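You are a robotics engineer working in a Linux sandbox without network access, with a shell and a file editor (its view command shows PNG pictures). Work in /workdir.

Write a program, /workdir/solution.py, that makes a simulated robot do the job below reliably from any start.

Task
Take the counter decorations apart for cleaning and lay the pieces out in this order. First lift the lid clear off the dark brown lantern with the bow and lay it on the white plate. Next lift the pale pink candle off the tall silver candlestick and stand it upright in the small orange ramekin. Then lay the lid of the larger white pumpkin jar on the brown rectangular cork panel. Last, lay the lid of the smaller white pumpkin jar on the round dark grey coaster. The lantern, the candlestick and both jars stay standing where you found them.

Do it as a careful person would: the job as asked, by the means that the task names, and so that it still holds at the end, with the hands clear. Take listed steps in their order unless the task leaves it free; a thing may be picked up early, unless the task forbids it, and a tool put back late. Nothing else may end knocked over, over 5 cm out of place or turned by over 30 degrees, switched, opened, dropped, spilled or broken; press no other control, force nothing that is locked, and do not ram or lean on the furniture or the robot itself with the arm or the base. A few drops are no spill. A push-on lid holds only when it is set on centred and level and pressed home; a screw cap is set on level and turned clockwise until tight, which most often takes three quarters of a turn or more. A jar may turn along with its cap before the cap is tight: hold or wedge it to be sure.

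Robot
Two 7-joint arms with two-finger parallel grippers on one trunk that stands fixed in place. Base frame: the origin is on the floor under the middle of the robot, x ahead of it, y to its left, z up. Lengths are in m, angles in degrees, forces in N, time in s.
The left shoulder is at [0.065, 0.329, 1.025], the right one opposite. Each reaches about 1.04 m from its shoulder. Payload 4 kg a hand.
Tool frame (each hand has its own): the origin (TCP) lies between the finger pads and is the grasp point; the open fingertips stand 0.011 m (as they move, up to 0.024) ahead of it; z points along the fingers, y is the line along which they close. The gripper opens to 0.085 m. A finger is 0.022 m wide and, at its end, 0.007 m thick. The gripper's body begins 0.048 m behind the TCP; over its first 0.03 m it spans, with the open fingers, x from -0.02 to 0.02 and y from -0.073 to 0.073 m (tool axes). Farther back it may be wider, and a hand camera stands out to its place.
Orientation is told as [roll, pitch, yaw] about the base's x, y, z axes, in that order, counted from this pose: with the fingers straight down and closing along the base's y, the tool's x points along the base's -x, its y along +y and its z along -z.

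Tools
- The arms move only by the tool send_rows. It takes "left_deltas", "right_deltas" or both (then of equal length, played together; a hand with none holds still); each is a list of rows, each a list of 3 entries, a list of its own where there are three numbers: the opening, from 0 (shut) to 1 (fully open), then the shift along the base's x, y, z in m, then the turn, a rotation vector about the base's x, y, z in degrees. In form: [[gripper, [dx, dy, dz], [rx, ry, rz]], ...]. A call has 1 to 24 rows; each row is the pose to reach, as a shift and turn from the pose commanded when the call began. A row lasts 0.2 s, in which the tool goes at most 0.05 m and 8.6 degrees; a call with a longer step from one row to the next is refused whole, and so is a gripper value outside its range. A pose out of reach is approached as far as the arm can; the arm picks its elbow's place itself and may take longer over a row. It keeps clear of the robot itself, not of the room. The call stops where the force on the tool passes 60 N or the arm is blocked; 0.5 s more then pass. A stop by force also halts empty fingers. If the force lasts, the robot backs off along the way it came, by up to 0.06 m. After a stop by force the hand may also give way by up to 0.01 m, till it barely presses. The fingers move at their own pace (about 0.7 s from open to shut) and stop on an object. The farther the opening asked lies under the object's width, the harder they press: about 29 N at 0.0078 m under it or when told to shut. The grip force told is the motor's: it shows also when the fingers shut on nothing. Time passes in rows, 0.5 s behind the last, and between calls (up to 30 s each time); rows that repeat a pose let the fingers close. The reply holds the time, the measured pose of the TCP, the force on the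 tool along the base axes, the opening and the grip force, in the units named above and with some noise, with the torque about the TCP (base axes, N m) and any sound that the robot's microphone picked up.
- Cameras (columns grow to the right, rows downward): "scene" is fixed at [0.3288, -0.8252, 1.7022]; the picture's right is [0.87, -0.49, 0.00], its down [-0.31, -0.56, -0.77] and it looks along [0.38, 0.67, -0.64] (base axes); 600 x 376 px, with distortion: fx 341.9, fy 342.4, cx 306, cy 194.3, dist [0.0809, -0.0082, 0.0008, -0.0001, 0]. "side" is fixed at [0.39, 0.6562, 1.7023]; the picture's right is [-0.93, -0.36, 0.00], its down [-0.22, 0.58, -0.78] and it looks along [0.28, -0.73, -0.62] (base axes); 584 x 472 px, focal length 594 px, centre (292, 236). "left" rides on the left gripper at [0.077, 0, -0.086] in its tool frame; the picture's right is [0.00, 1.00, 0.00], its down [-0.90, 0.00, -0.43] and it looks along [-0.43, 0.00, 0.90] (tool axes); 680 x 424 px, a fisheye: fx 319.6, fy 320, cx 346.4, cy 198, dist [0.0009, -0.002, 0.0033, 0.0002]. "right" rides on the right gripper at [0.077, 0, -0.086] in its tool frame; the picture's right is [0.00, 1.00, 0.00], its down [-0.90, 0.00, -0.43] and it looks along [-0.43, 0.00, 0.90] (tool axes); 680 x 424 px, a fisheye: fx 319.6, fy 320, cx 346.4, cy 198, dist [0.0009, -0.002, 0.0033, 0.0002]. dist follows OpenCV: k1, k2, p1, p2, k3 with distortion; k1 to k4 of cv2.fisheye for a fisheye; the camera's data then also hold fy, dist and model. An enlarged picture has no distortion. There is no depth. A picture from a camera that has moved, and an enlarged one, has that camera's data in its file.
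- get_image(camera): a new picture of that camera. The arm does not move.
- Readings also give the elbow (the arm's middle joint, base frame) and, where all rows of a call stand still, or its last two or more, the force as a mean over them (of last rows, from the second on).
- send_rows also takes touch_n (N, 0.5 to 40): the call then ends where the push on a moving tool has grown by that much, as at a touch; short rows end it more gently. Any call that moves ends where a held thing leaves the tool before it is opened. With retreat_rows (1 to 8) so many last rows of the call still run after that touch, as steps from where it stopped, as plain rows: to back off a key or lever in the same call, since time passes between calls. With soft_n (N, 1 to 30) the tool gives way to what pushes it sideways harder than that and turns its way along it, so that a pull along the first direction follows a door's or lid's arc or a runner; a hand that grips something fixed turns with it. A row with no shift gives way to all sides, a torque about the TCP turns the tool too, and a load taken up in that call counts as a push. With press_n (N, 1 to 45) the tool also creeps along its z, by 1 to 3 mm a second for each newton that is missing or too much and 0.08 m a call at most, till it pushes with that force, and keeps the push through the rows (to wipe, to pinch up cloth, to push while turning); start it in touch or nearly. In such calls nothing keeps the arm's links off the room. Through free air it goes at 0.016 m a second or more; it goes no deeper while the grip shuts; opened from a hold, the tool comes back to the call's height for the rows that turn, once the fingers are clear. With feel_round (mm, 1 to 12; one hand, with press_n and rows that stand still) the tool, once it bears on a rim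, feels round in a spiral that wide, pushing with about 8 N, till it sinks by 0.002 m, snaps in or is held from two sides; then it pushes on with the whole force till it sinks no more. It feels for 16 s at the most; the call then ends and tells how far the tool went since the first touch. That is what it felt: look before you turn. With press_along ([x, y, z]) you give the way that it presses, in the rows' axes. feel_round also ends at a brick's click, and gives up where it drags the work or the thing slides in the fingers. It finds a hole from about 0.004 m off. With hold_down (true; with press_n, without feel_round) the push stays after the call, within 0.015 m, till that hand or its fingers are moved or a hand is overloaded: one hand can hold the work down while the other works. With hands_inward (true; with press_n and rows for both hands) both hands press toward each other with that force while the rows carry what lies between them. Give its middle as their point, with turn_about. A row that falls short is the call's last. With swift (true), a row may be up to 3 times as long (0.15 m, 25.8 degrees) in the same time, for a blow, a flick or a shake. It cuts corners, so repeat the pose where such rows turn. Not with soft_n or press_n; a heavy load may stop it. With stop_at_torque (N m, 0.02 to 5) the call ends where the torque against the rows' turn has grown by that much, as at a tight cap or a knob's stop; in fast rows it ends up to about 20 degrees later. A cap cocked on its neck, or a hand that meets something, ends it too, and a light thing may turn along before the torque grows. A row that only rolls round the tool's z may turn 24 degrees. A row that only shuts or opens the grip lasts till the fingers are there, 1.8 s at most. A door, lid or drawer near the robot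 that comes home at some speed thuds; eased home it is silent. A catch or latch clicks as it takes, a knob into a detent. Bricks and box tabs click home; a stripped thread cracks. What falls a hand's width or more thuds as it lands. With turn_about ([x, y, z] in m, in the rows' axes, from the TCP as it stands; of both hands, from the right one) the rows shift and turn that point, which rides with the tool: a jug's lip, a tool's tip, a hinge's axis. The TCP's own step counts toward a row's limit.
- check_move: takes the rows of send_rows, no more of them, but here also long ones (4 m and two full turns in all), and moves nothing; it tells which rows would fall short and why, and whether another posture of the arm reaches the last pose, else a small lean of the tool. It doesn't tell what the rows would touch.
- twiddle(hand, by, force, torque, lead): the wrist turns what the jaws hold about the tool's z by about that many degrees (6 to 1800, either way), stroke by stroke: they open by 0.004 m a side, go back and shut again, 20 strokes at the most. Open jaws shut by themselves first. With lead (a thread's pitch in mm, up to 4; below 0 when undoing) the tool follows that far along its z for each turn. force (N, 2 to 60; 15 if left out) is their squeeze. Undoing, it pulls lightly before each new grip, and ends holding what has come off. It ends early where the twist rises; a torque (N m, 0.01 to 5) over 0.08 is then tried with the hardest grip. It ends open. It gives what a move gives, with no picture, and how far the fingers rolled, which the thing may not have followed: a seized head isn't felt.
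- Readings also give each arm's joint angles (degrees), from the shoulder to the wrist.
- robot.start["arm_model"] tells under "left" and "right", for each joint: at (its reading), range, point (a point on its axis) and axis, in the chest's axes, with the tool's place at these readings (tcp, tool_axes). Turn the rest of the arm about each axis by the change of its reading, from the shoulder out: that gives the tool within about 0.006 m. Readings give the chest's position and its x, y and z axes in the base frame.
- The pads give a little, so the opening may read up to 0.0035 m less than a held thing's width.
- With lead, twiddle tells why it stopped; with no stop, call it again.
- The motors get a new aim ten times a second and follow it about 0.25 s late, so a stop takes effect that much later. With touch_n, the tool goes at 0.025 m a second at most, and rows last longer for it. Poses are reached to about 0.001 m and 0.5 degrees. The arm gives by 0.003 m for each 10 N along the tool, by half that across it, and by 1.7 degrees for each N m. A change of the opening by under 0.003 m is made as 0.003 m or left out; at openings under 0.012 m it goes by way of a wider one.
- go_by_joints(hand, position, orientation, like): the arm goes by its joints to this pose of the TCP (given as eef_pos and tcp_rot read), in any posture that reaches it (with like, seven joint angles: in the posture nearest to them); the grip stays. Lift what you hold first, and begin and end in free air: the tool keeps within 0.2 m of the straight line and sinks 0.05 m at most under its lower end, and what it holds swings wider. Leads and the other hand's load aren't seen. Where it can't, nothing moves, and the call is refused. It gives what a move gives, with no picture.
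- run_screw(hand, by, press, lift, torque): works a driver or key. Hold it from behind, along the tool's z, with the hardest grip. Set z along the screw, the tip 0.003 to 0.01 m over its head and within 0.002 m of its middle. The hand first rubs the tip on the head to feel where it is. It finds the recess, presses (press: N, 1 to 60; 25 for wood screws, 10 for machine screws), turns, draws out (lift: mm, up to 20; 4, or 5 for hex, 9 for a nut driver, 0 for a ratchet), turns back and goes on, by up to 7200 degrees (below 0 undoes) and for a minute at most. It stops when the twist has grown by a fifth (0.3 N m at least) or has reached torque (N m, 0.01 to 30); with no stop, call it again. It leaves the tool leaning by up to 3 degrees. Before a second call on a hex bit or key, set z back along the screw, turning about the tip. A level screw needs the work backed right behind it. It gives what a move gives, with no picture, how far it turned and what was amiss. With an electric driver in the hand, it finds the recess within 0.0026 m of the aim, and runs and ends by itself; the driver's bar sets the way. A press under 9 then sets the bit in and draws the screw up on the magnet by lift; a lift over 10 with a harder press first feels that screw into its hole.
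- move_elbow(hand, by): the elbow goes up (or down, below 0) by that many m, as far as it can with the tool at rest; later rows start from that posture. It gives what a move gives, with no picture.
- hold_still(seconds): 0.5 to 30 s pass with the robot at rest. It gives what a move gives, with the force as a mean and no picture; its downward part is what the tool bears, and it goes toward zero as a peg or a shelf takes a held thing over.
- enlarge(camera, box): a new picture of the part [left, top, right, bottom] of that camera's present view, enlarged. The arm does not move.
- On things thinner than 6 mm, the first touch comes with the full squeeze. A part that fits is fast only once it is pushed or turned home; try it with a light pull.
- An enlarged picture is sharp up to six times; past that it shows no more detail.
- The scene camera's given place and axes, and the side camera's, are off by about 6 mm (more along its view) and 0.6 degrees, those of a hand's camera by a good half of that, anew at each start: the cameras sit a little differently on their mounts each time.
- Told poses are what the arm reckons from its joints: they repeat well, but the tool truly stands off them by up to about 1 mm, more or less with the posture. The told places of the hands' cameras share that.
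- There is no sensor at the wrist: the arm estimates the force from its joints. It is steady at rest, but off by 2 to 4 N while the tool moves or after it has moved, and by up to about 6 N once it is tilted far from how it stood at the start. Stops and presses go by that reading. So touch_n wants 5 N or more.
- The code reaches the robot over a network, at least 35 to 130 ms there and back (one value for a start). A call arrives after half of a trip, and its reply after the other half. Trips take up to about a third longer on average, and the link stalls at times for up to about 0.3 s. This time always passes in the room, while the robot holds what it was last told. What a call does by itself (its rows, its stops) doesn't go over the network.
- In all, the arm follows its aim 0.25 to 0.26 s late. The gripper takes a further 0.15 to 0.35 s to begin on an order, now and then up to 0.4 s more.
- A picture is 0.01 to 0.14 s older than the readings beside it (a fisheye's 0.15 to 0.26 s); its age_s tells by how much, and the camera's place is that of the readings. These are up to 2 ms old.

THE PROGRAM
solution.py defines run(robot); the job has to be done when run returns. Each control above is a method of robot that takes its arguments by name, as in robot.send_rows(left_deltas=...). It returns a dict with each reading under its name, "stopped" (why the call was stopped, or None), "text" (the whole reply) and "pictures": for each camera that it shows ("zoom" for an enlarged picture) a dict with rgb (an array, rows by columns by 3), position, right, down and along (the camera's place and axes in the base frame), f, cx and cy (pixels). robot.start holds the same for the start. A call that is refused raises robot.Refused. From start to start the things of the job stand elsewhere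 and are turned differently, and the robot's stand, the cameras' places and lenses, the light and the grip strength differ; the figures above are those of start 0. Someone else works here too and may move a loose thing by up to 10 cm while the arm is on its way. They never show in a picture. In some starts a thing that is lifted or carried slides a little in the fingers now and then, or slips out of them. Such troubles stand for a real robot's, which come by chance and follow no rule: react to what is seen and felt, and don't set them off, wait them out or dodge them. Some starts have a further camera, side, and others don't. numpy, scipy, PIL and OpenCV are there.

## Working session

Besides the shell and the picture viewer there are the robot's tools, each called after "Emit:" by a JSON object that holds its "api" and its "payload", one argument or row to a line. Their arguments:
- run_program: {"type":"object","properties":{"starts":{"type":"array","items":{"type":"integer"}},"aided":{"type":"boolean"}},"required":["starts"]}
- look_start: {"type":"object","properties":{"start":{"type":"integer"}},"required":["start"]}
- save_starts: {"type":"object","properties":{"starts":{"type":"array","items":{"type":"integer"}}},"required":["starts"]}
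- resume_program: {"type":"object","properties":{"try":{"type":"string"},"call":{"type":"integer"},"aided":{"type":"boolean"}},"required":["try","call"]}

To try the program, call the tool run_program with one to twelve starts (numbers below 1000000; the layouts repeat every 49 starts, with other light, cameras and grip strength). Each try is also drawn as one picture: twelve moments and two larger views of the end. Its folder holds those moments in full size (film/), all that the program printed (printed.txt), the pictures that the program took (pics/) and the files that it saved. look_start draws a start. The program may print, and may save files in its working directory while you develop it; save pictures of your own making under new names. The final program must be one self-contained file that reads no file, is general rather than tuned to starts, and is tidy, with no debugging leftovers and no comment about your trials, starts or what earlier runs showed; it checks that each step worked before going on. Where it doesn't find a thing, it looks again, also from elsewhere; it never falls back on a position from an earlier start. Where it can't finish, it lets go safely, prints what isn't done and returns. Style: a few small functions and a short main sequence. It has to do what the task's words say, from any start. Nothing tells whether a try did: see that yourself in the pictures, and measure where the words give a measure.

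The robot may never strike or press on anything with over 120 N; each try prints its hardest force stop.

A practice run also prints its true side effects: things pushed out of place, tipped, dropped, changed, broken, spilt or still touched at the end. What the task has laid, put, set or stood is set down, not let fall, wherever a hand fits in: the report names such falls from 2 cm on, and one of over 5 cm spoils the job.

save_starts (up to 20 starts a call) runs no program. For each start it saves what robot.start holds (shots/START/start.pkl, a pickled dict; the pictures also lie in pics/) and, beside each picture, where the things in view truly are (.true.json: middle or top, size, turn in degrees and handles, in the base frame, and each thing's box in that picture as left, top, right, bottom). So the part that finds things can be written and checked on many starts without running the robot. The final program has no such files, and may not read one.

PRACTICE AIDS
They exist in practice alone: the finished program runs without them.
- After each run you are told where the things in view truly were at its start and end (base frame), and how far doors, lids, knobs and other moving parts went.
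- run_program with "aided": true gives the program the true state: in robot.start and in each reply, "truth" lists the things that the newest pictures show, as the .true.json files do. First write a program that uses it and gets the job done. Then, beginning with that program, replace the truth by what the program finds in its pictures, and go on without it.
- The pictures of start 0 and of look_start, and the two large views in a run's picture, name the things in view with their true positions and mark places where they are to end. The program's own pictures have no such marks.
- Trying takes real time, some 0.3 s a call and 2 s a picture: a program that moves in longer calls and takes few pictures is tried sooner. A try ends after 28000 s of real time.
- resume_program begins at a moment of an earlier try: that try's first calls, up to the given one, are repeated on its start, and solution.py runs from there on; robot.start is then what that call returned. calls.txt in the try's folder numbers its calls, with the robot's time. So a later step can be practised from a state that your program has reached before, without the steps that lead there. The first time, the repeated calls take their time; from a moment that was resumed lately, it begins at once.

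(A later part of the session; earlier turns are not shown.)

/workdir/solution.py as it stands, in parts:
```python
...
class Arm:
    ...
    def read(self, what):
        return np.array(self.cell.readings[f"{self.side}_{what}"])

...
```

```bash
cd /workdir/dev && cat mk.sh && wc -l r_*.py && cat r_head.py r_see.py
```

```text
#!/bin/bash
cd /workdir/dev
python3 - "$@" <<'P'
import sys
s='\n\n'.join(open(f).read().rstrip('\n')+'\n' for f in ('r_head.py','r_see.py','r_move.py','r_job.py'))
open('clean.py','w').write(s)
open('/workdir/solution.py','w').write(s+''.join(open(f).read() for f in sys.argv[1:]))
P
   83 r_aid.py
  154 r_head.py
  314 r_job.py
  177 r_move.py
  159 r_see.py
  887 total
"""Take the counter decorations apart and lay the pieces out for cleaning.

The hand cameras survey the counter. For each piece one hand then grips and carries it,
while the other hand's camera watches the place it is to go to. After any trouble the
hands withdraw, survey the counter afresh and go on from what they see.

Lengths are in m, angles in degrees, both in the base frame. A thing's place is
(x, y, z, heading, lean): the middle of its foot, and how far it leans toward heading.
A hand's pose is (x, y, z, heading, tilt): the fingers swing from straight down by tilt
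toward heading, with the camera on top.
"""
from collections import namedtuple

import cv2
import numpy as np
from scipy.optimize import least_squares
from scipy.spatial.distance import cdist
from scipy.spatial.transform import Rotation

UP = np.array([0.0, 0.0, 1.0])
RANDOM = np.random.default_rng(0)

# A shape is a rectangle with the half sides core, swollen by a profile of (radius, height).
# colour: log brightness, red less green and green less blue, against the white counter.
# least: the fit from which it counts as seen. seat: the height at which a piece rests on it.
# rims: the profile's corners that show as edges. ribs: how many grooves run up its side.
Shape = namedtuple("Shape", "core profile colour least seat rims ribs", defaults=(None, 0, None, (), 0))
ROUND, WHITE = (0, 0), (0.03, 0.01, 0.01)
COUNTER, COUNTER_DEPTH, COUNTER_THICKNESS = 0.915, 0.61, 0.04
CABINET_UNDERSIDE, CABINET_DEPTH = 1.366, 0.335
THINGS = {
    "cork panel": Shape((0.119, 0.059), [(0, 0), (0, 0.013)], (-0.57, 0.29, 0.34), 0.45, 0.015),
    "plate": Shape(ROUND, [(0.06, 0), (0.1, 0.02)], WHITE, 0.45, 0.012, (1,)),
    "coaster": Shape(ROUND, [(0.046, 0), (0.048, 0.005)], (-0.87, 0.04, -0.02), 0.55, 0.007, (0, 1)),
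    "large jar": Shape(ROUND, [(0.065, 0), (0.099, 0.04), (0.112, 0.09), (0.106, 0.125), (0.094, 0.159), (0.067, 0.185)],
                       WHITE, 0.42, 0.185, (), 14),
    "small jar": Shape(ROUND, [(0.059, 0), (0.085, 0.035), (0.095, 0.078), (0.094, 0.112), (0.078, 0.141), (0.06, 0.165)],
                       WHITE, 0.42, 0.165, (), 14),
    "basket": Shape((0.082, 0.123), [(0, 0), (0, 0.184)], (-1.0, 0.44, 0.2), 0.28),
    "lantern": Shape((0.058, 0.058), [(0, 0), (0, 0.217)], (-1.1, 0.32, 0.13), 0.22, 0.217),
    "green vase": Shape(ROUND, [(0.048, 0), (0.059, 0.03), (0.059, 0.18), (0.048, 0.21), (0.046, 0.225)],
                        (-0.63, -0.12, 0.09), 0.25, None, (0, 4)),
    "yellow vase": Shape(ROUND, [(0.038, 0), (0.055, 0.06), (0.055, 0.15), (0.034, 0.2), (0.035, 0.223)],
                         (-0.5, 0.12, 0.72), 0.25, None, (0, 4)),
    "storage jar": Shape(ROUND, [(0.045, 0), (0.048, 0.14), (0.043, 0.168)], (-0.95, 0.28, 0.15), 0.28, None, (0, 2)),
    "candlestick": Shape(ROUND, [(0.062, 0), (0.061, 0.004), (0.015, 0.035)], (-0.55, 0.04, 0.13), 0.42, 0.3, (0,)),
    "ramekin": Shape(ROUND, [(0.038, 0), (0.042, 0.046)], (-0.85, 0.52, 0.28), 0.19, 0.004, (0, 1)),
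    "lantern lid": Shape((0.059, 0.059), [(0, 0), (0, 0.014)], (-1.2, 0.25, 0.05), 0.29),
    "candle": Shape(ROUND, [(0.019, 0), (0.013, 0.05), (0.0075, 0.1)], (-0.27, 0.06, 0.04), 0.43, None, (2,)),
    "large lid": Shape(ROUND, [(0.066, 0), (0.063, 0.014), (0.013, 0.039)], WHITE, 0.28, None, (0, 1), 14),
    "small lid": Shape(ROUND, [(0.056, 0), (0.054, 0.013), (0.014, 0.04)], WHITE, 0.28, None, (0, 1), 14),
}
# What stands out from a thing, and how far along the thing's heading; only for keeping clear.
STEM = Shape(ROUND, [(0.012, 0.03), (0.012, 0.06)])
FITTINGS = {
    "lantern": (Shape((0.008, 0.075), [(0, 0.1), (0, 0.285)]), -0.068),
    "lantern lid": (Shape(ROUND, [(0.05, 0.012), (0.02, 0.045)]), 0),
    "candlestick": (Shape(ROUND, [(0.021, 0), (0.021, 0.3)]), 0),
    "basket": (Shape((0.03, 0.07), [(0, 0.18), (0, 0.235)]), 0),
    "large lid": (STEM, 0),
    "small lid": (STEM, 0),
}


class Trouble(Exception):
    """Something did not go as it should."""


# ---------------------------------------------------------------- geometry

def ahead(heading):
    angle = np.radians(heading)
    return np.stack([np.cos(angle), np.sin(angle), 0 * angle], -1)


def place_axes(place):
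    """Rows: forward, left and up of one place or of many."""
    forward, lean = ahead(place[..., 3]), np.radians(place[..., 4:5])
    up = forward * np.sin(lean) + UP * np.cos(lean)
    return np.stack([forward * np.cos(lean) - UP * np.sin(lean), np.cross(UP, forward), up], -2)


def pointing(heading, tilt):
    """The direction that swings from straight down by tilt toward heading."""
    angle = np.radians(tilt)[..., None]
    return ahead(heading) * np.sin(angle) - UP * np.cos(angle)


def tool_axes(pose):
    """Columns: the tool's x, y and z at one pose or at many."""
    x, z = pointing(pose[..., 3], pose[..., 4] + 90), pointing(pose[..., 3], pose[..., 4])
    return np.stack([x, np.cross(z, x), z], -1)


def shifted(pose, shift):
    return np.concatenate([pose[..., :3] + shift, pose[..., 3:]], -1)


def apart(one, other):
    return np.linalg.norm(one[:2] - other[:2])


def grid(middle, reach, spacing):
    """Places on the counter round a point."""
    x, y = np.meshgrid(*(np.linspace(-r, r, 2 * int(r / spacing) + 3) for r in np.broadcast_to(reach, 2)))
    return np.c_[x.ravel(), y.ravel(), np.zeros((x.size, 3))] + (*middle[:2], COUNTER, 0, 0)


def polyline(corners, steps=4):
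    """Evenly spaced points along straight legs; corners is (..., corner, coordinate)."""
    count = corners.shape[-2]
    at = np.linspace(0, count - 1, (count - 1) * steps + 1)
    return np.maximum(1 - np.abs(at[:, None] - np.arange(count)), 0) @ corners


def arc(start, goal, bends, count):
    """Poses along cubic curves from start to goal whose two inner control points are bent aside."""
    t = np.linspace(0, 1, count + 1)[:, None]
    return start + t * (goal - start) + np.hstack([3 * t * (1 - t) ** 2, 3 * t * t * (1 - t)]) @ bends


def outside(*excesses):
    """Signed distance from a block, given how far points lie beyond each of its faces."""
    excesses = np.stack(np.broadcast_arrays(*excesses))
    return np.linalg.norm(np.maximum(excesses, 0), axis=0) + np.minimum(excesses.max(0), 0)


def core_distance(points, shape, place):
    return outside(*(np.abs((points - place[:3]) @ place_axes(place)[:2].T) - shape.core).T)


def solid_distance(points, shape, place):
    """Distance of points from a thing, taken as a stack of slabs."""
    (r, z), height = np.array(shape.profile).T, points[:, 2:] - place[2]
    return outside(core_distance(points, shape, place)[:, None] - np.maximum(r[1:], r[:-1]),
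                   np.maximum(z[:-1] - height, height - z[1:])).min(1)


def narrow(cost, samples, spread, low=-np.inf, high=np.inf, count=160, rounds=5):
    """The cheapest point of a random search that closes in on the best of the samples."""
    for k in range(rounds):
        best = samples[np.argsort(cost(samples))[:count // 16]]
        near = RANDOM.normal(best[RANDOM.integers(len(best), size=count)], np.multiply(spread, 0.6 ** k))
        samples = np.vstack([best, np.clip(near, low, high)])
    return best[0]


def minimise(cost, low, high, count=160, rounds=5):
    """The same within a box, whose middle is among the first samples."""
    low, high = np.array(low, float), np.array(high, float)
    samples = np.vstack([(low + high) / 2, RANDOM.uniform(low, high, (2 * count, len(low)))])
    return narrow(cost, samples, 0.14 * (high - low), low, high, count, rounds)


# ---------------------------------------------------------------- seeing
# Things are found by laying their outlines over the pictures at many places.

CAMERA_IN_HAND = np.array([0.077, 0.0, -0.086])
PAD, PAD_OFFSET = Shape((0.0118, 0.00275), [(0, -0.0265), (0, 0.011)]), 0.0462


def box_outline(shape, places, eye):
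    """Points on a box's edges at many places, their tangents, and which of them the eye can see."""
    (_, low), (_, high) = shape.profile
    half, middle, edges = np.r_[shape.core, (high - low) / 2], (low + high) / 2 * UP, []
    for along, one, two in (np.roll(np.eye(3), k, 0) for k in range(3)):
        count = int(np.clip(16 * (half @ along) / half.max(), 1, 10))
        edges += [(middle + half * (a + b + t * along), along, a, b) for a in (one, -one) for b in (two, -two)
                  for t in (2 * np.arange(count) + 1) / count - 1]
    points, tangents, *faces = (np.array(part) @ place_axes(places) for part in zip(*edges))
    points += places[:, None, :3]
    return points, tangents, np.any([((eye - points) * face).sum(-1) > 0 for face in faces], 0)


def round_outline(shape, places, eye):
    """The same for a turned shape: its two sides, its ribs and its rims."""
    (r, z), axes = np.array(shape.profile).T, place_axes(places)
    x, y, above = (axes @ (eye - places[:, :3])[..., None]).transpose(1, 0, 2)
    bearing, slopes = np.degrees(np.arctan2(y, x)), np.diff(r) / np.diff(z)
    horizon = np.degrees(np.arccos(np.clip((r[1:] + slopes * (above - z[1:])) / np.hypot(x, y), -1, 1)))
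    length, spacing = np.r_[0, np.cumsum(np.hypot(np.diff(r), np.diff(z)))], max(z[-1], 2 * r.max()) / 12
    stations = np.arange(min(spacing, length[-1]) / 2, length[-1], spacing)
    band, parts = np.searchsorted(length, stations) - 1, []
    radius, height = (np.interp(stations, length, column)[:, None] for column in (r, z))
    lines = [(ahead(bearing + side * horizon[:, band]), horizon[:, band] % 180 > 0) for side in (-1, 1)]
    for rib in np.linspace(0, 360, shape.ribs, endpoint=False):
        facing = np.abs((rib - bearing + 180) % 360 - 180) < horizon[:, band] - 6
        lines.append((0.93 * ahead(rib + 0 * facing), facing))
    for out, shown in lines:
        parts.append((out * radius + height * UP, out * slopes[band, None] + UP, shown))
    for k in shape.rims:
        angle = np.linspace(-180, 180, int(2 * np.pi * r[k] / spacing) + 4, endpoint=False)
        end_faces_eye = (above > z[k]) * (k == len(z) - 1) + (above < z[k]) * (k == 0)
        limit = np.maximum(horizon[:, max(k - 1, 0):k + 1].max(1, keepdims=True), 180 * end_faces_eye)
        out = ahead(bearing + angle)
        parts.append((out * r[k] + z[k] * UP, np.cross(UP, out), np.abs(angle) <= limit))
    points, tangents, shown = (np.concatenate(part, 1) for part in zip(*parts))
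    return points @ axes + places[:, None, :3], tangents @ axes, shown


class View:
    """A hand camera's picture, prepared for matching: its edges' directions and its colours."""

    def __init__(self, picture, tcp, frame, mount):
        self.picture, self.tcp, self.frame = picture, tcp, frame
        self.remount(*mount)
        tone = np.log(cv2.GaussianBlur(picture["rgb"].astype(np.float32), (0, 0), 0.9) + 20)
        gy, gx = np.gradient(tone, axis=(0, 1))
        tensor = np.dstack([(gx * gx + gy * gy).sum(2), (gy * gy - gx * gx).sum(2), -2 * (gx * gy).sum(2)])
        tensor = cv2.GaussianBlur(tensor, (0, 0), 0.8)
        self.sharp = tensor[..., 1:] / (0.5 * tensor + cv2.GaussianBlur(tensor, (0, 0), 4) + 1e-4)[..., :1]
        self.soft = 1.5 * cv2.GaussianBlur(self.sharp, (0, 0), 2)
        counter = self.sample(tone, self.project(grid((0.8, self.eye[1]), (0.3, 0.5), 0.02)[None, :, :3]))[0]
        light = counter.mean(1)
        white = np.median(counter[light >= np.median(light[light > 0])], axis=0)
        self.colour = ((tone - white) @ [[1 / 3, 1, 0], [1 / 3, -1, 1], [1 / 3, 0, -1]]).astype(np.float32)

    def remount(self, shift, turn):
        """Correct the camera's told place by a shift and by a turn about the TCP, in the tool's axes."""
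        turn = Rotation.from_rotvec(self.frame @ turn).as_matrix()
        self.shift, self.eye = shift, self.tcp + turn @ (self.picture["position"] - self.tcp + self.frame @ shift)
        self.axes = np.array([self.picture[axis] for axis in ("right", "down", "along")]) @ turn.T

    def project(self, points):
        x, y, z = np.moveaxis((points - self.eye) @ self.axes.T, -1, 0)
        r, lens = np.hypot(x, y) + 1e-9, self.picture
        angle = np.arctan2(r, z)
        gain = angle * np.polyval([*lens["dist"][::-1], 1], angle * angle) / r
        return np.stack([lens["cx"] + lens["f"] * gain * x, lens["cy"] + lens["fy"] * gain * y], -1)

    @staticmethod
    def sample(image, pixels, beyond=0):
        return cv2.remap(image, pixels.astype(np.float32), None, cv2.INTER_LINEAR, borderValue=(beyond,) * 3)

    def edge_fit(self, points, tangents, soft):
        """How well the picture's edges run along the tangents: 0 by chance, about 1 at best."""
        pixels = self.project(points)
        u, v = np.moveaxis(self.project(points + 0.002 * tangents) - pixels, -1, 0)
        a, b = np.moveaxis(self.sample(self.soft if soft else self.sharp, pixels), -1, 0)
        return (a * (u * u - v * v) + b * 2 * u * v) / (u * u + v * v + 1e-9)

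    def colour_fit(self, points, colour):
        off = (self.sample(self.colour, self.project(points), beyond=9) - colour) / (0.4, 0.13, 0.13)
        return np.exp(-0.5 * (off ** 2).sum(-1))

    def fit(self, shape, places, soft=False, bonus=0):
        """For each place, how much of a shape's outline shows, with the shape's colour inside it."""
        points, tangents, shown = (box_outline if any(shape.core) else round_outline)(shape, places, self.eye)
        inside = 0.7 * points + 0.3 * points.mean(1, keepdims=True)
        fits = (self.edge_fit(points, tangents, soft) + bonus) * (0.2 + 0.8 * self.colour_fit(inside, shape.colour))
        return (fits * shown).sum(1) / (shown.sum(1) + 1e-9)


def fit(views, shape, places, soft=False, bonus=0):
    """The mean fit in the better of the views, since the thing may be hidden in some."""
    fits = np.sort([view.fit(shape, places, soft, bonus) for view in views], 0)
    return fits[len(views) // 2 if len(views) > 2 else 0:].mean(0)


def locate(views, shape, places, spacing):
    """The place at or near one of the given ones where a shape fits best, and its fit."""
    period = 360 / shape.ribs if shape.ribs else 0 if not any(shape.core) else 180 / (1 + (shape.core[0] == shape.core[1]))
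    period = 360 if places[0, 4] else period
    if period:
        places = places[np.argsort(-fit(views, shape, places, True, bonus=0.5))[:300]]
        places = np.vstack([places + (0, 0, 0, heading, 0) for heading in np.arange(-period / 2, period / 2, 7)])
    spread = np.array([spacing, spacing, 0, 7 * bool(period), 0])
    rough = narrow(lambda at: -fit(views, shape, at, True), places, spread / 2, rounds=3)
    place = minimise(lambda at: -sum(view.fit(shape, at) for view in views), rough - 1.5 * spread, rough + 1.5 * spread)
    return place, fit(views, shape, place[None])[0]


def counter_middle(views):
    """The place of the counter's middle, from the line under its front edge."""
    def cost(places):
        forward, left, _ = place_axes(places[:, None]).transpose(2, 0, 1, 3)
        edge = places[:, None, :3] - COUNTER_DEPTH / 2 * forward - COUNTER_THICKNESS * UP
        return -sum(view.edge_fit(edge + np.linspace(-0.7, 0.7, 40)[:, None] * left, left, True).mean(1) for view in views)
    return minimise(cost, (0.6, 0, COUNTER, -15, 0), (1.1, 0, COUNTER, 15, 0), count=800)


def camera_shift(views):
    """How far a camera sits off its told place, as seen from the pads of the open fingers."""
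    def cost(shifts, soft):
        total = 0
        for y in (-PAD_OFFSET, PAD_OFFSET):
            points, tangents, shown = box_outline(PAD, np.c_[(0, y, 0) - shifts, 0 * shifts[:, :2]], CAMERA_IN_HAND)
            for view in views:
                total -= (view.edge_fit(view.tcp + points @ view.frame.T, tangents @ view.frame.T, soft) * shown).mean(1)
        return total
    rough = minimise(lambda shifts: cost(shifts, True), [-0.01] * 3, [0.01] * 3, count=800)
    return minimise(lambda shifts: cost(shifts, False), rough - 0.002, rough + 0.002)


def camera_turns(cameras, landmarks):
    """The small turns of the cameras that make all their views agree on where the landmarks lie."""
    sightings = []
    for k, (shape, place) in enumerate(landmarks):
        for view in sum(cameras, []):
            seen, quality = locate([view], shape, grid(place, 0.012, 0.006), 0.004)
            if quality > shape.least:
                sightings.append((view, k, view.project(seen[:3])))

    def errors(guess):
        turns, spots = guess[:6].reshape(2, 3), guess[6:].reshape(-1, 2)
        for views, turn in zip(cameras, turns):
            for view in views:
                view.remount(view.shift, turn)
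        return np.concatenate([40 * guess[:6]] + [view.project(np.r_[spots[k], COUNTER]) - at for view, k, at in sightings])
    guess = np.concatenate([np.zeros(6)] + [place[:2] for _, place in landmarks])
    return least_squares(errors, guess, loss="soft_l1", f_scale=0.5).x[:6].reshape(2, 3)
```

```bash
cd /workdir/dev && cat r_move.py
```

```text
# ---------------------------------------------------------------- moving
# Moves are tried out on a model of the arm and of the counter before they are sent.

FINGERS_DOWN = np.diag([-1.0, 1.0, -1.0])
FULL_OPENING = 0.085
ELBOW_UP = [45, -35, 15, 105, 35, 55, -35]
HAND_BALLS = [(0, 0, z, 0.039) for z in np.arange(-0.09, -0.25, -0.03)] + [
    (0, 0, -0.275, 0.048), (0, 0, -0.309, 0.052), (-0.04, 0, -0.103, 0.022),
    (0.075, 0, -0.095, 0.021), (0.052, -0.027, -0.148, 0.023), (0.052, 0.027, -0.148, 0.023)]


def room_distance(points, counter, places):
    """Distance of points from the robot's mast, the furniture and the things on the counter."""
    x, y, z = points.T
    from_wall = COUNTER_DEPTH / 2 - (points - counter[:3]) @ ahead(counter[3])
    from_mast = np.hypot(x + 0.05, y)
    known = [place[1] for place in places.values()]
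    unexplored = np.minimum(max(known) - y, y - min(known)) + 0.1
    gap = np.min([outside(from_mast - 0.035, z - 1.6), outside(from_mast - 0.12, np.abs(z - 1.55) - 0.05),
                  outside(from_wall - COUNTER_DEPTH, z - COUNTER), from_wall - 0.02,
                  outside(from_wall - COUNTER_DEPTH, unexplored, z - COUNTER - 0.12),
                  outside(from_wall - CABINET_DEPTH, CABINET_UNDERSIDE - z)], 0)
    solids = [(THINGS[name], place) for name, place in places.items()]
    solids += [(shape, shifted(places[name], offset * ahead(places[name][3])))
               for name, (shape, offset) in FITTINGS.items() if name in places]
    for shape, place in solids:
        radius, top = np.max(shape.profile, 0) + (np.hypot(*shape.core) + 0.12, place[2] + 0.12)
        near = (z < top) & ((x - place[0]) ** 2 + (y - place[1]) ** 2 < radius ** 2)
        gap[near] = np.minimum(gap[near], solid_distance(points[near], shape, place))
    return gap


class Arm:
    """One arm: its readings, its camera, a model of its links, and its moves."""

    def __init__(self, cell, side):
        self.cell, self.side = cell, side
        self.opening, self.mount, self.hold = FULL_OPENING, np.zeros((2, 3)), None
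        start = cell.robot.start
        model, chest = start["arm_model"][side], np.array(start["chest axes"])
        self.zero, self.limits = np.radians(model["at"]), np.radians(model["range"])
        self.points = np.array(model["point"] + [model["tcp"]]) @ chest + start["chest position"]
        self.axes = np.array(model["axis"]) @ chest
        self.tool = (np.array(model["tool_axes"]) @ chest).T

    def read(self, what):
        return np.array(self.cell.readings[f"{self.side}_{what}"])

    @property
    def frame(self):
        return Rotation.from_euler("xyz", self.read("tcp_rot"), degrees=True).as_matrix() @ FINGERS_DOWN

    @property
    def pose(self):
        _, y, z = self.frame.T
        heading = np.degrees(np.arctan2(y[0], -y[1]))
        return np.r_[self.read("eef_pos"), heading, np.degrees(np.arctan2(z @ ahead(heading), -z[2]))]

    def look(self):
        """A picture, once the hand has been still for longer than the picture's age."""
        self.cell.call("hold_still", seconds=0.5)
        picture = self.cell.call("get_image", camera=self.side)["pictures"][self.side]
        return View(picture, self.read("eef_pos"), self.frame, self.mount)

    def chain(self, joints):
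        """Joint points (with the TCP last), joint axes and tool axes for many postures."""
        turn, points, axes = np.eye(3)[None], [np.tile(self.points[0], (len(joints), 1))], []
        for j, axis in enumerate(self.axes):
            turn = turn @ Rotation.from_rotvec(np.outer(joints[:, j] - self.zero[j], axis)).as_matrix()
            axes.append(turn @ axis)
            points.append(points[-1] + turn @ (self.points[j + 1] - self.points[j]))
        return np.stack(points, 1), np.stack(axes, 1), turn @ self.tool

    def track(self, joints, poses, steps):
        """Follow poses by the least motion of the joints, as the controller does."""
        wanted = tool_axes(poses)
        for k in range(steps + 1):
            points, axes, tool = self.chain(joints)
            turn = Rotation.from_matrix(wanted @ tool.transpose(0, 2, 1)).as_rotvec()
            error = np.hstack([poses[:, :3] - points[:, 7], 0.3 * turn])
            if k == steps:
                return joints, points, np.linalg.norm(error, axis=1)
            lever = np.concatenate([np.cross(axes, points[:, 7:] - points[:, :7]), 0.3 * axes], 2)
            step = (lever @ np.linalg.solve(lever.transpose(0, 2, 1) @ lever + 2e-4 * np.eye(6), error[..., None]))[..., 0]
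            joints = np.clip(joints + step / np.maximum(1, np.abs(step).max(1, keepdims=True) / 0.4), *self.limits.T)

    def balls(self, poses, points):
        """Centres and radii of balls that cover the links, the hand and its load."""
        half = self.opening / 2
        fingers = [(0, side * y, z, r) for side in (-1, 1) for y, z, r in (
            (half + 0.005, 0.012, 0.012), (half + 0.006, -0.008, 0.012), (half + 0.012, -0.032, 0.021),
            (half / 2 + 0.031, -0.058, 0.02), (0.046, -0.08, 0.02))]
        hand = np.vstack(HAND_BALLS + fingers + (list(self.hold.balls) if self.hold else []))
        links = polyline(points[:, [1, 3, 5]], 6)[:, 3:-1]
        centres = poses[:, None, :3] + hand[:, :3] @ tool_axes(poses).transpose(0, 2, 1)
        return np.hstack([links, centres]), np.r_[np.full(links.shape[1], 0.05), hand[:, 3]]

    def risk(self, paths, skip=None):
        """For each path a cost for nearness and strain, and its least clearance (below 0 if out of reach)."""
        joints, cost, least = np.tile(np.radians(self.read("joint angles")), (len(paths), 1)), 0, 1
        for poses in arc(self.pose, paths[:, :1], np.zeros((2, 5)), 6).transpose(1, 0, 2)[1:]:
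            joints = self.track(joints, poses, 2)[0]
        for poses in paths.transpose(1, 0, 2):
            joints, points, miss = self.track(joints, poses, 3)
            centres, radii = self.balls(poses, points)
            gaps = self.cell.distance(centres, self, skip) - radii
            slack = np.minimum(joints - self.limits[:, 0], self.limits[:, 1] - joints)
            cost = cost + np.exp(-np.maximum(gaps, -0.03) / 0.008).sum(1) + np.exp(-slack / 0.08).sum(1) + miss * 1000
            least = np.minimum(least, np.where(miss < 0.004, gaps.min(1), -miss))
        return cost, least

    def exposure(self, paths):
        """For each path a cost for carrying a piece far, high, or near the counter's edge."""
        feet = paths[..., :3] + tool_axes(paths) @ self.hold.foot
        inward = COUNTER_DEPTH / 2 + (feet - self.cell.counter[:3]) @ ahead(self.cell.counter[3])
        danger = 25 * (feet[..., 2] - COUNTER) + 30 * np.exp(-inward / 0.05)
        return (danger[:, 1:] * np.linalg.norm(np.diff(feet, axis=1), axis=2)).sum(1)

    def choose(self, legs, ranges, price, skip=None):
        """The parameters within ranges for which legs gives the safest and cheapest move."""
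        for _ in range(2):
            best = minimise(lambda params: self.risk(polyline(legs(params)), skip)[0] + price(params), *zip(*ranges))[None]
            if self.risk(polyline(legs(best)), skip)[1][0] > 0:
                return best
        raise Trouble(f"there is no room for the {self.side} hand")

    def travel(self, goal):
        """Go to a pose along a curve that keeps clear of everything known."""
        start = self.pose
        count = int(np.max(np.abs(goal - start) / (0.02, 0.02, 0.02, 5, 5))) + 6
        most = np.tile([0.25, 0.25, 0.25, 40, 8 if self.hold else 30], 2)
        allowed = min(0, self.risk(start[None, None])[1][0] - 0.002)

        def cost(bends):
            paths = arc(start, goal, bends.reshape(-1, 2, 5), count)
            return self.risk(paths)[0] + 0.3 * ((bends / most) ** 2).sum(1) + (self.exposure(paths) if self.hold else 0)
        for effort in (64, 128, 256):
            bends = np.zeros(10) if cost(np.zeros((1, 10)))[0] < 0.3 else minimise(cost, -most, most, effort, rounds=7)
            path = arc(start, goal, bends.reshape(2, 5), count)
            if self.risk(path[None])[1][0] > allowed:
                return self.follow(path, 0.03)
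            most = 1.3 * most
        raise Trouble(f"there is no clear way for the {self.side} arm")

    def follow(self, path, stride, **options):
        """Send a path as rows of that length; tell whether it ended at an asked-for touch."""
        steps = np.diff(path, axis=0)
        work = np.maximum(np.linalg.norm(steps[:, :3], axis=1) / stride, np.hypot(*steps[:, 3:].T) / 7)
        work = np.r_[0, np.cumsum(work + 1e-6)]
        at = np.linspace(0, work[-1], int(work[-1]) + 2)[1:]
        path = np.stack([np.interp(at, work, column) for column in path.T], 1)
        for poses in np.array_split(path, (len(path) + 23) // 24):
            turns = Rotation.from_matrix(tool_axes(poses) @ self.frame.T).as_rotvec(degrees=True)
            stopped = self.send(poses[:, :3] - self.read("eef_pos"), turns, **options)
            if stopped and "touch_n" in options:
                return True
            if stopped or np.linalg.norm(self.read("eef_pos") - poses[-1, :3]) > 0.012:
                raise Trouble(f"the {self.side} arm fell short: {stopped or 'out of reach'}")
        return False

    def send(self, shifts, turns, **options):
        rows = [[self.opening / FULL_OPENING, list(map(float, s)), list(map(float, t))] for s, t in zip(shifts, turns)]
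        return self.cell.call("send_rows", **{self.side + "_deltas": rows}, **options)["stopped"]

    def go(self, goal, stride=0.02, **options):
        return self.follow(np.array([self.pose, goal]), stride, **options)

    def set_opening(self, opening):
        self.opening = opening
        self.send([(0, 0, 0)], [(0, 0, 0)])

    def take_posture(self, pose):
        """Go by the joints to a pose in free air, with the elbow up and outward."""
        angles = Rotation.from_matrix(tool_axes(pose) @ FINGERS_DOWN).as_euler("xyz", degrees=True)
        self.cell.call("go_by_joints", hand=self.side, position=pose[:3].tolist(), orientation=angles.tolist(), like=ELBOW_UP)
```

```bash
cd /workdir/dev && cat r_job.py; cat r_aid.py; cat lg.sh
```

```text
# ---------------------------------------------------------------- knowing where things are

MIRROR = {"left": np.array([1, 1, 1, 1, 1]), "right": np.array([1, -1, 1, -1, 1])}
REST = np.array([0.3, 0.33, 1.3, 0, 60])
SURVEY = np.array([[0.33, 0.32, 1.45, -10, 54], [0.3, 0.52, 1.3, -12, 62], [0.32, 0.08, 1.28, -6, 64]])
WHOLE_COUNTER, MOVED_BY = (0.35, 0.85), 0.11
EXPECTED = 0.6  # the share of the least fit that will do just where a thing is expected
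LANDMARKS = ("cork panel", "plate", "coaster")
PIECES = ("lantern lid", "candle", "large lid", "small lid")


class Cell:
    """The robot with its newest readings, and where things were last seen."""

    def __init__(self, robot):
        self.robot, self.readings = robot, dict(robot.start)
        self.counter, self.places, self.let_go = None, {}, {}
        self.arms = {side: Arm(self, side) for side in MIRROR}

    def call(self, control, **arguments):
        try:
            reply = getattr(self.robot, control)(**arguments)
        except self.robot.Refused as refusal:
            raise Trouble(f"{control} was refused: {refusal}") from None
        self.readings.update(reply)
        return reply

    def other(self, arm):
        return self.arms["left" if arm.side == "right" else "right"]

    def distance(self, points, arm, skip=None):
        """Distance of points from all that an arm could hit, its fellow included."""
        flat, other = points.reshape(-1, 3), self.other(arm)
        joints = other.chain(np.radians(other.read("joint angles"))[None])[0]
        fellow = cdist(flat, polyline(joints[0, [1, 3, 5, 7]], 5)).min(1) - 0.09
        places = {name: place for name, place in self.places.items() if name != skip}
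        return np.minimum(room_distance(flat, self.counter, places), fellow).reshape(points.shape[:-1])

    def room_for(self, name, places):
        """Those places where a thing could stand; a piece is raised on to the seat that is there."""
        free = np.abs((places - self.counter)[:, :3] @ ahead(self.counter[3])) < COUNTER_DEPTH / 2
        for other, place in self.places.items():
            shape = THINGS[other]
            over = core_distance(places[:, :3], shape, place) <= np.max(shape.profile, 0)[0]
            if name in PIECES and shape.seat:
                places[over, 2] = COUNTER + shape.seat
            elif other != name and (name in PIECES or other not in PIECES):
                free &= ~over
        return places[free]

    def guess(self, name, views, around, reach):
        """The likeliest place of a thing round a point, and its fit as a share of the least needed."""
        spacing = 0.016 * min(np.linalg.norm(view.eye - around[:3]) for view in views)
        places = self.room_for(name, grid(around, reach, spacing))
        place, quality = locate(views, THINGS[name], places, spacing) if len(places) else (around, 0)
        return place, quality / THINGS[name].least

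    def find(self, name, views, around, reach, needed=1):
        """Look for a thing round a point; note its place and say so if the views show it."""
        place, share = self.guess(name, views, around, reach)
        if share > needed:
            self.places[name] = place
        return share > needed

    def confirm(self, name, view):
        """Say whether a close view shows a thing where it is thought to be, and refine its place."""
        shape, before, spread = THINGS[name], self.places[name], np.array([0.012, 0.012, 0, 12, 0])
        self.places[name] = minimise(lambda at: ((at - before)[:, :2] ** 2).sum(1) / 0.03 ** 2 - view.fit(shape, at),
                                     before - spread, before + spread, count=320)
        return view.fit(shape, self.places[name][None])[0] > EXPECTED * shape.least


def calibrate(cell, cameras):
    """Learn how the cameras sit on their mounts, and where the counter is."""
    views = sum(cameras, [])
    for arm, own in zip(cell.arms.values(), cameras):
        arm.mount[0] = camera_shift(own)
        for view in own:
            view.remount(*arm.mount)
    cell.counter = counter_middle(views)
    seen = [name for name in LANDMARKS if cell.find(name, views, cell.counter, WHOLE_COUNTER)]
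    turns = camera_turns(cameras, [(THINGS[name], cell.places[name]) for name in seen])
    for arm, own, turn in zip(cell.arms.values(), cameras, turns):
        arm.mount[1] = turn
        for view in own:
            view.remount(*arm.mount)
    cell.counter = counter_middle(views)


def survey(cell):
    """Look over the whole counter from six sides and find what stands on it; return the views."""
    cameras = []
    for arm in cell.arms.values():
        arm.set_opening(FULL_OPENING)
        cameras.append([])
        for pose in SURVEY * MIRROR[arm.side]:
            arm.go(pose, 0.045)
            cameras[-1].append(arm.look())
        arm.go(REST * MIRROR[arm.side], 0.045)
    if cell.counter is None:
        calibrate(cell, cameras)
    views = sum(cameras, [])
    for name in THINGS:
        if name not in PIECES and not (name in cell.places and cell.find(name, views, cell.places[name], MOVED_BY)):
            cell.find(name, views, cell.counter, WHOLE_COUNTER)
    return views


def look_at(arm, point, headings, elevation):
    """A picture of a point from nearby, along a clear line of sight of about that elevation."""
    def legs(params):
        heading, rise, distance = params.T
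        pose = np.c_[np.tile(point, (len(params), 1)), heading, 104 - rise]
        return shifted(pose, -distance[:, None] * pointing(heading, 90 - rise) - tool_axes(pose) @ CAMERA_IN_HAND)[:, None]

    def price(params):
        heading, rise, distance = params.T
        along = np.arange(0.07, 0.45, 0.025)[:, None]
        gaps = arm.cell.distance(point - along * pointing(heading, 90 - rise)[:, None], arm)
        return np.exp(-np.maximum(gaps, 0) / 0.02).sum(1) + 3 * distance + ((rise - elevation) / 30) ** 2
    arm.travel(legs(arm.choose(legs, [headings, (25, 75), (0.28, 0.5)], price))[0, 0])
    return arm.look()


def rest(arm):
    pose = REST * MIRROR[arm.side]
    if arm.cell.counter is not None:
        arm.travel(pose)
    arm.take_posture(pose)


def seek(cell, name, overview, *hints):
    """Look for a thing from close by and from two sides: at likely spots first, then all along the counter."""
    row = cell.counter[:3] + np.outer((0, -0.25, 0.25, -0.5), ahead(cell.counter[3] + 90))
    for spot in cell.guess(name, overview, cell.counter, WHOLE_COUNTER)[0], *hints, *row:
        arm = cell.arms["left" if spot[1] > 0 else "right"]
        views = [look_at(arm, spot[:3] + 0.03 * UP, headings, 55) for headings in ((-70, -15), (15, 70))]
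        rest(arm)
        if cell.find(name, views, spot, 0.22):
            return
    raise Trouble(f"the {name} is not to be seen")


# ---------------------------------------------------------------- the job

# tilts: of the hand in the grip. corner: where the pads' lowest corner grips, beyond the piece's
# axis and above its foot. width: of a full grip; give: by how much it may change in lifting.
# lean, play: how far the piece may be set down aslant and off centre, to make room for the hand.
Step = namedtuple("Step", "piece home target side tilts corner width give lean play")
STEPS = [
    Step("lantern lid", "lantern", "plate", "left", (24, 34), (0.001, 0.034), 0.043, 0.0015, 1, 0.002),
    Step("candle", "candlestick", "ramekin", "right", (76, 90), (0.0225, 0.051), 0.025, 0.0015, 10, 0.008),
    Step("large lid", "large jar", "cork panel", "right", (78, 84), (0.011, 0.036), 0.022, 0.004, 12, 0.01),
    Step("small lid", "small jar", "coaster", "right", (78, 84), (0.011, 0.036), 0.022, 0.004, 12, 0.002),
]
# A piece in the hand: where it stood, the poses by which it was taken, the first width of the
# grip, and in the tool's axes its foot and the balls that cover its rim.
Hold = namedtuple("Hold", "piece place entry grip lifted width foot balls")
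PAD_CORNER = (-0.011, 0, 0.023)
ATTEMPTS = 6


def take_stock(cell, steps):
    """Find all that the steps need; the first step's piece may have been dropped."""
    views = survey(cell)
    cell.places.pop(steps[0].piece, None)
    for step in steps:
        for name in step.home, step.target:
            if name not in cell.places:
                seek(cell, name, views)
        seat = shifted(cell.places[step.home], THINGS[step.home].seat * UP)
        if not cell.find(step.piece, views, seat, 0.025, EXPECTED) and step.piece not in cell.places:
            seek(cell, step.piece, views, seat, cell.let_go.get(step.piece, cell.places[step.target]))


def take_hold(arm, piece, way):
    """Shut the fingers; from now on the piece is a part of the hand."""
    arm.set_opening(0)
    shape, place, out = THINGS[piece], arm.cell.places.pop(piece), ahead(np.arange(0, 360, 22.5))
    rim = shape.profile[0][0] * out + np.clip(1.5 * shape.core[0] * out, -shape.core[0], shape.core[0])
    foot = place[:3] - arm.read("eef_pos")
    centres = np.vstack([(0, 0, 0), rim @ place_axes(place)]) + foot + 0.012 * UP
    balls = np.c_[centres @ arm.frame, np.full(len(centres), 0.004)]
    arm.hold = Hold(piece, place, *way, float(arm.read("width")), foot @ arm.frame, balls)


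def check_grip(arm, width, tolerance):
    if abs(arm.read("width") - width) > tolerance:
        raise Trouble(f"the {arm.hold.piece} does not sit well in the fingers")


def lower(arm, down):
    """Go down until the piece rests on something; return by how much that came before the pose."""
    if not arm.go(shifted(down, -0.012 * UP), 0.0015, touch_n=5):
        raise Trouble(f"the {arm.hold.piece} found nothing to rest on")
    return arm.pose[2] - down[2]


def release(arm, clear):
    """Open the fingers, note where the piece now stands, and go to a pose clear of it."""
    hold, arm.hold = arm.hold, None
    arm.cell.places[hold.piece] = np.r_[arm.pose[:3] + arm.frame @ hold.foot, hold.place[3] + arm.pose[3] - hold.grip[3], 0]
    arm.set_opening(min(hold.width + 0.018, FULL_OPENING))
    arm.go(clear, 0.015)


def pick(cell, step, arm):
    """Grip a piece and lift it clear."""
    def legs(params):
        pose = np.c_[np.tile(cell.places[step.piece][:3], (len(params), 1)), params]
        grip = shifted(pose, step.corner[0] * ahead(pose[:, 3]) + step.corner[1] * UP - tool_axes(pose) @ PAD_CORNER)
        back = 0.07 * UP if step.tilts[1] < 45 else 0.02 * UP - 0.09 * tool_axes(grip)[..., 2]
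        off_bow = 0.02 * ahead(cell.counter[3]) * (step.home == "lantern")
        return np.stack([shifted(grip, back), grip, shifted(grip, 0.05 * UP + off_bow)], 1)
    arm.set_opening(min(step.width + 0.035, 0.06))
    params = arm.choose(legs, [(-70, 70), step.tilts], lambda params: (params[:, 0] / 60) ** 2, step.piece)
    arm.travel(legs(params)[0, 0])
    if not cell.confirm(step.piece, arm.look()):
        raise Trouble(f"the {step.piece} is not where it was")
    entry, grip, lifted = way = legs(params)[0]
    arm.follow(np.array([arm.pose, entry, grip]), 0.012)
    take_hold(arm, step.piece, way)
    check_grip(arm, step.width, 0.005)
    arm.go(lifted, 0.005)
    check_grip(arm, arm.hold.width, step.give)


def watch(cell, name, watcher, reach):
    """Find a thing at or near its place with the idle hand's camera; say whether it has stayed there."""
    for headings in (-100, 100), (-45, 0), (0, 45):
        view = look_at(watcher, cell.places[name][:3] + 0.03 * UP, headings, 30)
        place, share = cell.guess(name, [view], cell.places[name], reach)
        stayed = apart(place, cell.places[name]) < 0.012
        if share > (EXPECTED if stayed else 1):
            cell.places[name] = place
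            return stayed
    raise Trouble(f"the {name} is not where it should be")


def put(cell, step, arm):
    """Carry the piece to its target and set it down; break off and say so if the target has moved."""
    target, hold, watcher = THINGS[step.target], arm.hold, cell.other(arm)

    def legs(params):
        heading, lean, dx, dy = params.T
        pose = np.c_[cell.places[step.target][:3] + np.c_[dx, dy, 0 * dx + target.seat], heading, hold.grip[4] + lean]
        down = shifted(pose, -tool_axes(pose) @ hold.foot)
        return np.stack([shifted(down, max(0.036, target.profile[-1][1] + 0.02) * UP), down], 1)
    most = np.array([90, step.lean, step.play, step.play])
    params = arm.choose(legs, np.c_[-most, most], lambda params: ((params / most) ** 2).sum(1), step.target)
    arm.travel(legs(params)[0, 0])
    if not watch(cell, step.target, watcher, MOVED_BY):
        rest(watcher)
        return False
    hover, down = legs(params)[0]
    arm.go(hover)
    check_grip(arm, hold.width, 0.008)
    if lower(arm, down) > 0.03:
        raise Trouble(f"the {step.piece} met something above the {step.target}")
    check_grip(arm, hold.width, 0.008)
    release(arm, shifted(hover, 0.015 * UP))
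    return True


def carry_out(cell, step):
    arm = cell.arms[step.side]
    pick(cell, step, arm)
    if not any(put(cell, step, arm) for _ in range(3)):
        raise Trouble(f"the {step.target} does not stay in its place")
    watch(cell, step.piece, cell.other(arm), 0.01)
    if apart(cell.places[step.piece], cell.places[step.target]) > 0.025:
        raise Trouble(f"the {step.piece} is off the {step.target}")


def withdraw(cell):
    """Put back what a hand still holds, and bring both hands to rest."""
    for arm in sorted(cell.arms.values(), key=lambda arm: (bool(arm.hold), arm.pose[0])):
        hold = arm.hold
        if hold:
            cell.call("hold_still", seconds=1)
            if arm.read("width") > 0.008:
                if apart(arm.pose, hold.grip) > 0.005:
                    arm.travel(hold.lifted)
                lower(arm, hold.grip)
                release(arm, hold.entry)
            else:
                cell.places[hold.piece], cell.let_go[hold.piece], arm.hold = hold.place, np.r_[arm.pose[:2], COUNTER], None
        rest(arm)


def work(cell, steps):
    withdraw(cell)
    take_stock(cell, steps)
    while steps:
        carry_out(cell, steps[0])
        steps.pop(0)
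        withdraw(cell)


def attempt(action, *arguments):
    try:
        action(*arguments)
    except Trouble as trouble:
        print(f"Trouble: {trouble}.")


def run(robot):
    cell, steps = Cell(robot), list(STEPS)
    for _ in range(ATTEMPTS):
        if steps:
            attempt(work, cell, steps)
    attempt(withdraw, cell)
    for step in steps:
        print(f"Not done: the {step.piece} has not been laid out on the {step.target}.")


# ---- development aids
import pickle, time
np.set_printoptions(precision=4, suppress=True, linewidth=200)
NAMES = {'lantern lid': 'lantern lid', 'side plate': 'plate', 'mauve cone candle': 'candle', 'orange ramekin': 'ramekin', 'large pumpkin jar lid': 'large lid',
         'small pumpkin jar lid': 'small lid', 'blistered cork panel': 'cork panel', 'slate coaster': 'coaster', 'silver candlestick': 'candlestick',
         'brown candle lantern': 'lantern', 'large pumpkin jar': 'large jar', 'small pumpkin jar': 'small jar'}
LOG = open('log.txt', 'w', buffering=1)
_print = print
def log(*a): _print('%3d %4.0f' % (STATE['n'], time.process_time()), *a, file=LOG)
def print(*a): _print(*a); log('PRINT', *a)
TRUE, STATE = {}, {'n': 0, 'shots': 0}
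def note_truth(reply):
    for t in reply.get('truth', []):
        n = NAMES.get(t['name'])
        if n:
            TRUE[n] = np.r_[t['centre'][:2], t['foot_top_z'][0], t['yaw'] + (90 if 'lantern' in n else 0), t['tilt'], t['centre'][2]]
            if n == 'lantern': TRUE[n][:2] += 0.008 * ahead(TRUE[n][3])[:2]
def wrap(owner, name):
    def deco(f):
        old = getattr(owner, name) if owner else globals()[name]
        new = lambda *a, **k: f(old, *a, **k)
        setattr(owner, name, new) if owner else globals().__setitem__(name, new)
    return deco
@wrap(Cell, 'call')
def _(old, cell, control, **arguments):
    if not TRUE: note_truth(cell.robot.start)
    reply = old(cell, control, **arguments)
    STATE['n'] += 1
    was = dict(TRUE); note_truth(reply)
    for a in cell.arms.values():
        if a.hold and a.hold.piece in TRUE:
            n = a.hold.piece; held = STATE.get('held')
            rel = (np.r_[TRUE[n][:2], TRUE[n][5]] - a.read('eef_pos')) @ a.frame
            if held is None or np.abs(rel - held).max() > 0.0025:
                log('  HOLD', n, rel, 'tilt', TRUE[n][4], 'w', a.read('width'), a.hold.width, 'tcp', a.pose); STATE['held'] = rel
            was.pop(n, None)
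    for n in was:
        if np.abs(was[n][:3] - TRUE[n][:3]).max() > 0.0025:
            log('  MOVED', control, n, was[n], '->', TRUE[n], 'L', cell.arms['left'].pose, 'R', cell.arms['right'].pose)
    extra = [l for l in reply['text'].split('\n') if any(k in l for k in ('sound', 'heard', 'left the', 'thud', 'slip'))]
    if extra: log('  SOUND', extra)
    if reply.get('stopped'): log('  stopped', str(reply['stopped'])[:80])
    return reply
@wrap(Arm, 'look')
def _(old, arm):
    view = old(arm); STATE['shots'] += 1; view.n = STATE['shots']
    if hasattr(view, 'picture'):
        pic = dict(view.picture); pic['png'] = cv2.imencode('.png', pic.pop('rgb'))[1]
        pickle.dump(dict(cam=arm.side, n=STATE['n'], pic=pic, true=dict(TRUE), mount=arm.mount.copy(), places=dict(arm.cell.places), counter=arm.cell.counter,
                         read={k: v for k, v in arm.cell.readings.items() if k.startswith(('left_', 'right_'))}), open('shot_%02d.pkl' % view.n, 'wb'))
    return view
@wrap(None, 'locate')
def _(old, *a):
    STATE['loc'] = old(*a); return STATE['loc']
def err(name, p): return ((p[:3] - TRUE[name][:3]) * 1e3).round(1) if name in TRUE else p.round(3)
@wrap(Cell, 'find')
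def _(old, cell, name, views, around, reach, needed=1):
    STATE['loc'] = (np.zeros(5), 0); ok = old(cell, name, views, around, reach, needed); p, q = STATE['loc']
    log('find', name, [v.n for v in views], 'reach', reach, 'ok' if ok else 'NO', 'q %.2f' % q, 'err', err(name, p)); return ok
@wrap(Cell, 'guess')
def _(old, cell, name, views, around, reach):
    p, share = old(cell, name, views, around, reach)
    if len(views) == 1: log('watch', name, [v.n for v in views], 'share %.2f' % share, 'err', err(name, p))
    return p, share
@wrap(Cell, 'confirm')
def _(old, cell, name, view):
    ok = old(cell, name, view); p = cell.places[name]
    log('confirm', name, view.n, 'ok' if ok else 'NO', 'q %.2f' % view.fit(THINGS[name], p[None])[0], 'err', err(name, p)); return ok
@wrap(Arm, 'choose')
def _(old, arm, legs, ranges, price, skip=None):
    best = old(arm, legs, ranges, price, skip)
    log('choose', arm.side, skip, best[0].round(3), 'gap %.3f' % arm.risk(polyline(legs(best)), skip)[1][0]); return best
@wrap(Arm, 'follow')
def _(old, arm, path, stride, **options):
    if stride == 0.03: log('travel', arm.side, path[-1].round(3), 'minx %.2f maxz %.2f' % (path[:, 0].min(), path[:, 2].max()) if arm.hold else '', 'gap %.3f' % arm.risk(path[None])[1][0])
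    if stride == 0.03 and arm.hold:
        feet = path[:, :3] + tool_axes(path) @ arm.hold.foot
        log('   carry', ' '.join('%.0f/%.0f' % (apart(f, feet[-1]) * 100, (f[2] - COUNTER) * 100) for f in feet[::2]))
    r = old(arm, path, stride, **options)
    if options: log('touch', r, 'dz %.1f' % ((arm.pose[2] - path[-1][2] - 0.012) * 1e3), 'w', arm.read('width'))
    return r
#!/bin/bash
# condensed log: drop survey finds
grep -v -E 'find .*\[[0-9]+, [0-9]+, [0-9]+, [0-9]+, [0-9]+, [0-9]+\]' /workdir/runs/$1/log.txt | sed -E 's/ +/ /g' | cut -c1-${2:-200}
```

```bash
cd /workdir/dev && ./mk.sh r_aid.py && python3 -c "import ast;ast.parse(open('/workdir/solution.py').read())" && ls /workdir/runs | tail -3
```

```text
031_start22
032_start25
033_start20
```

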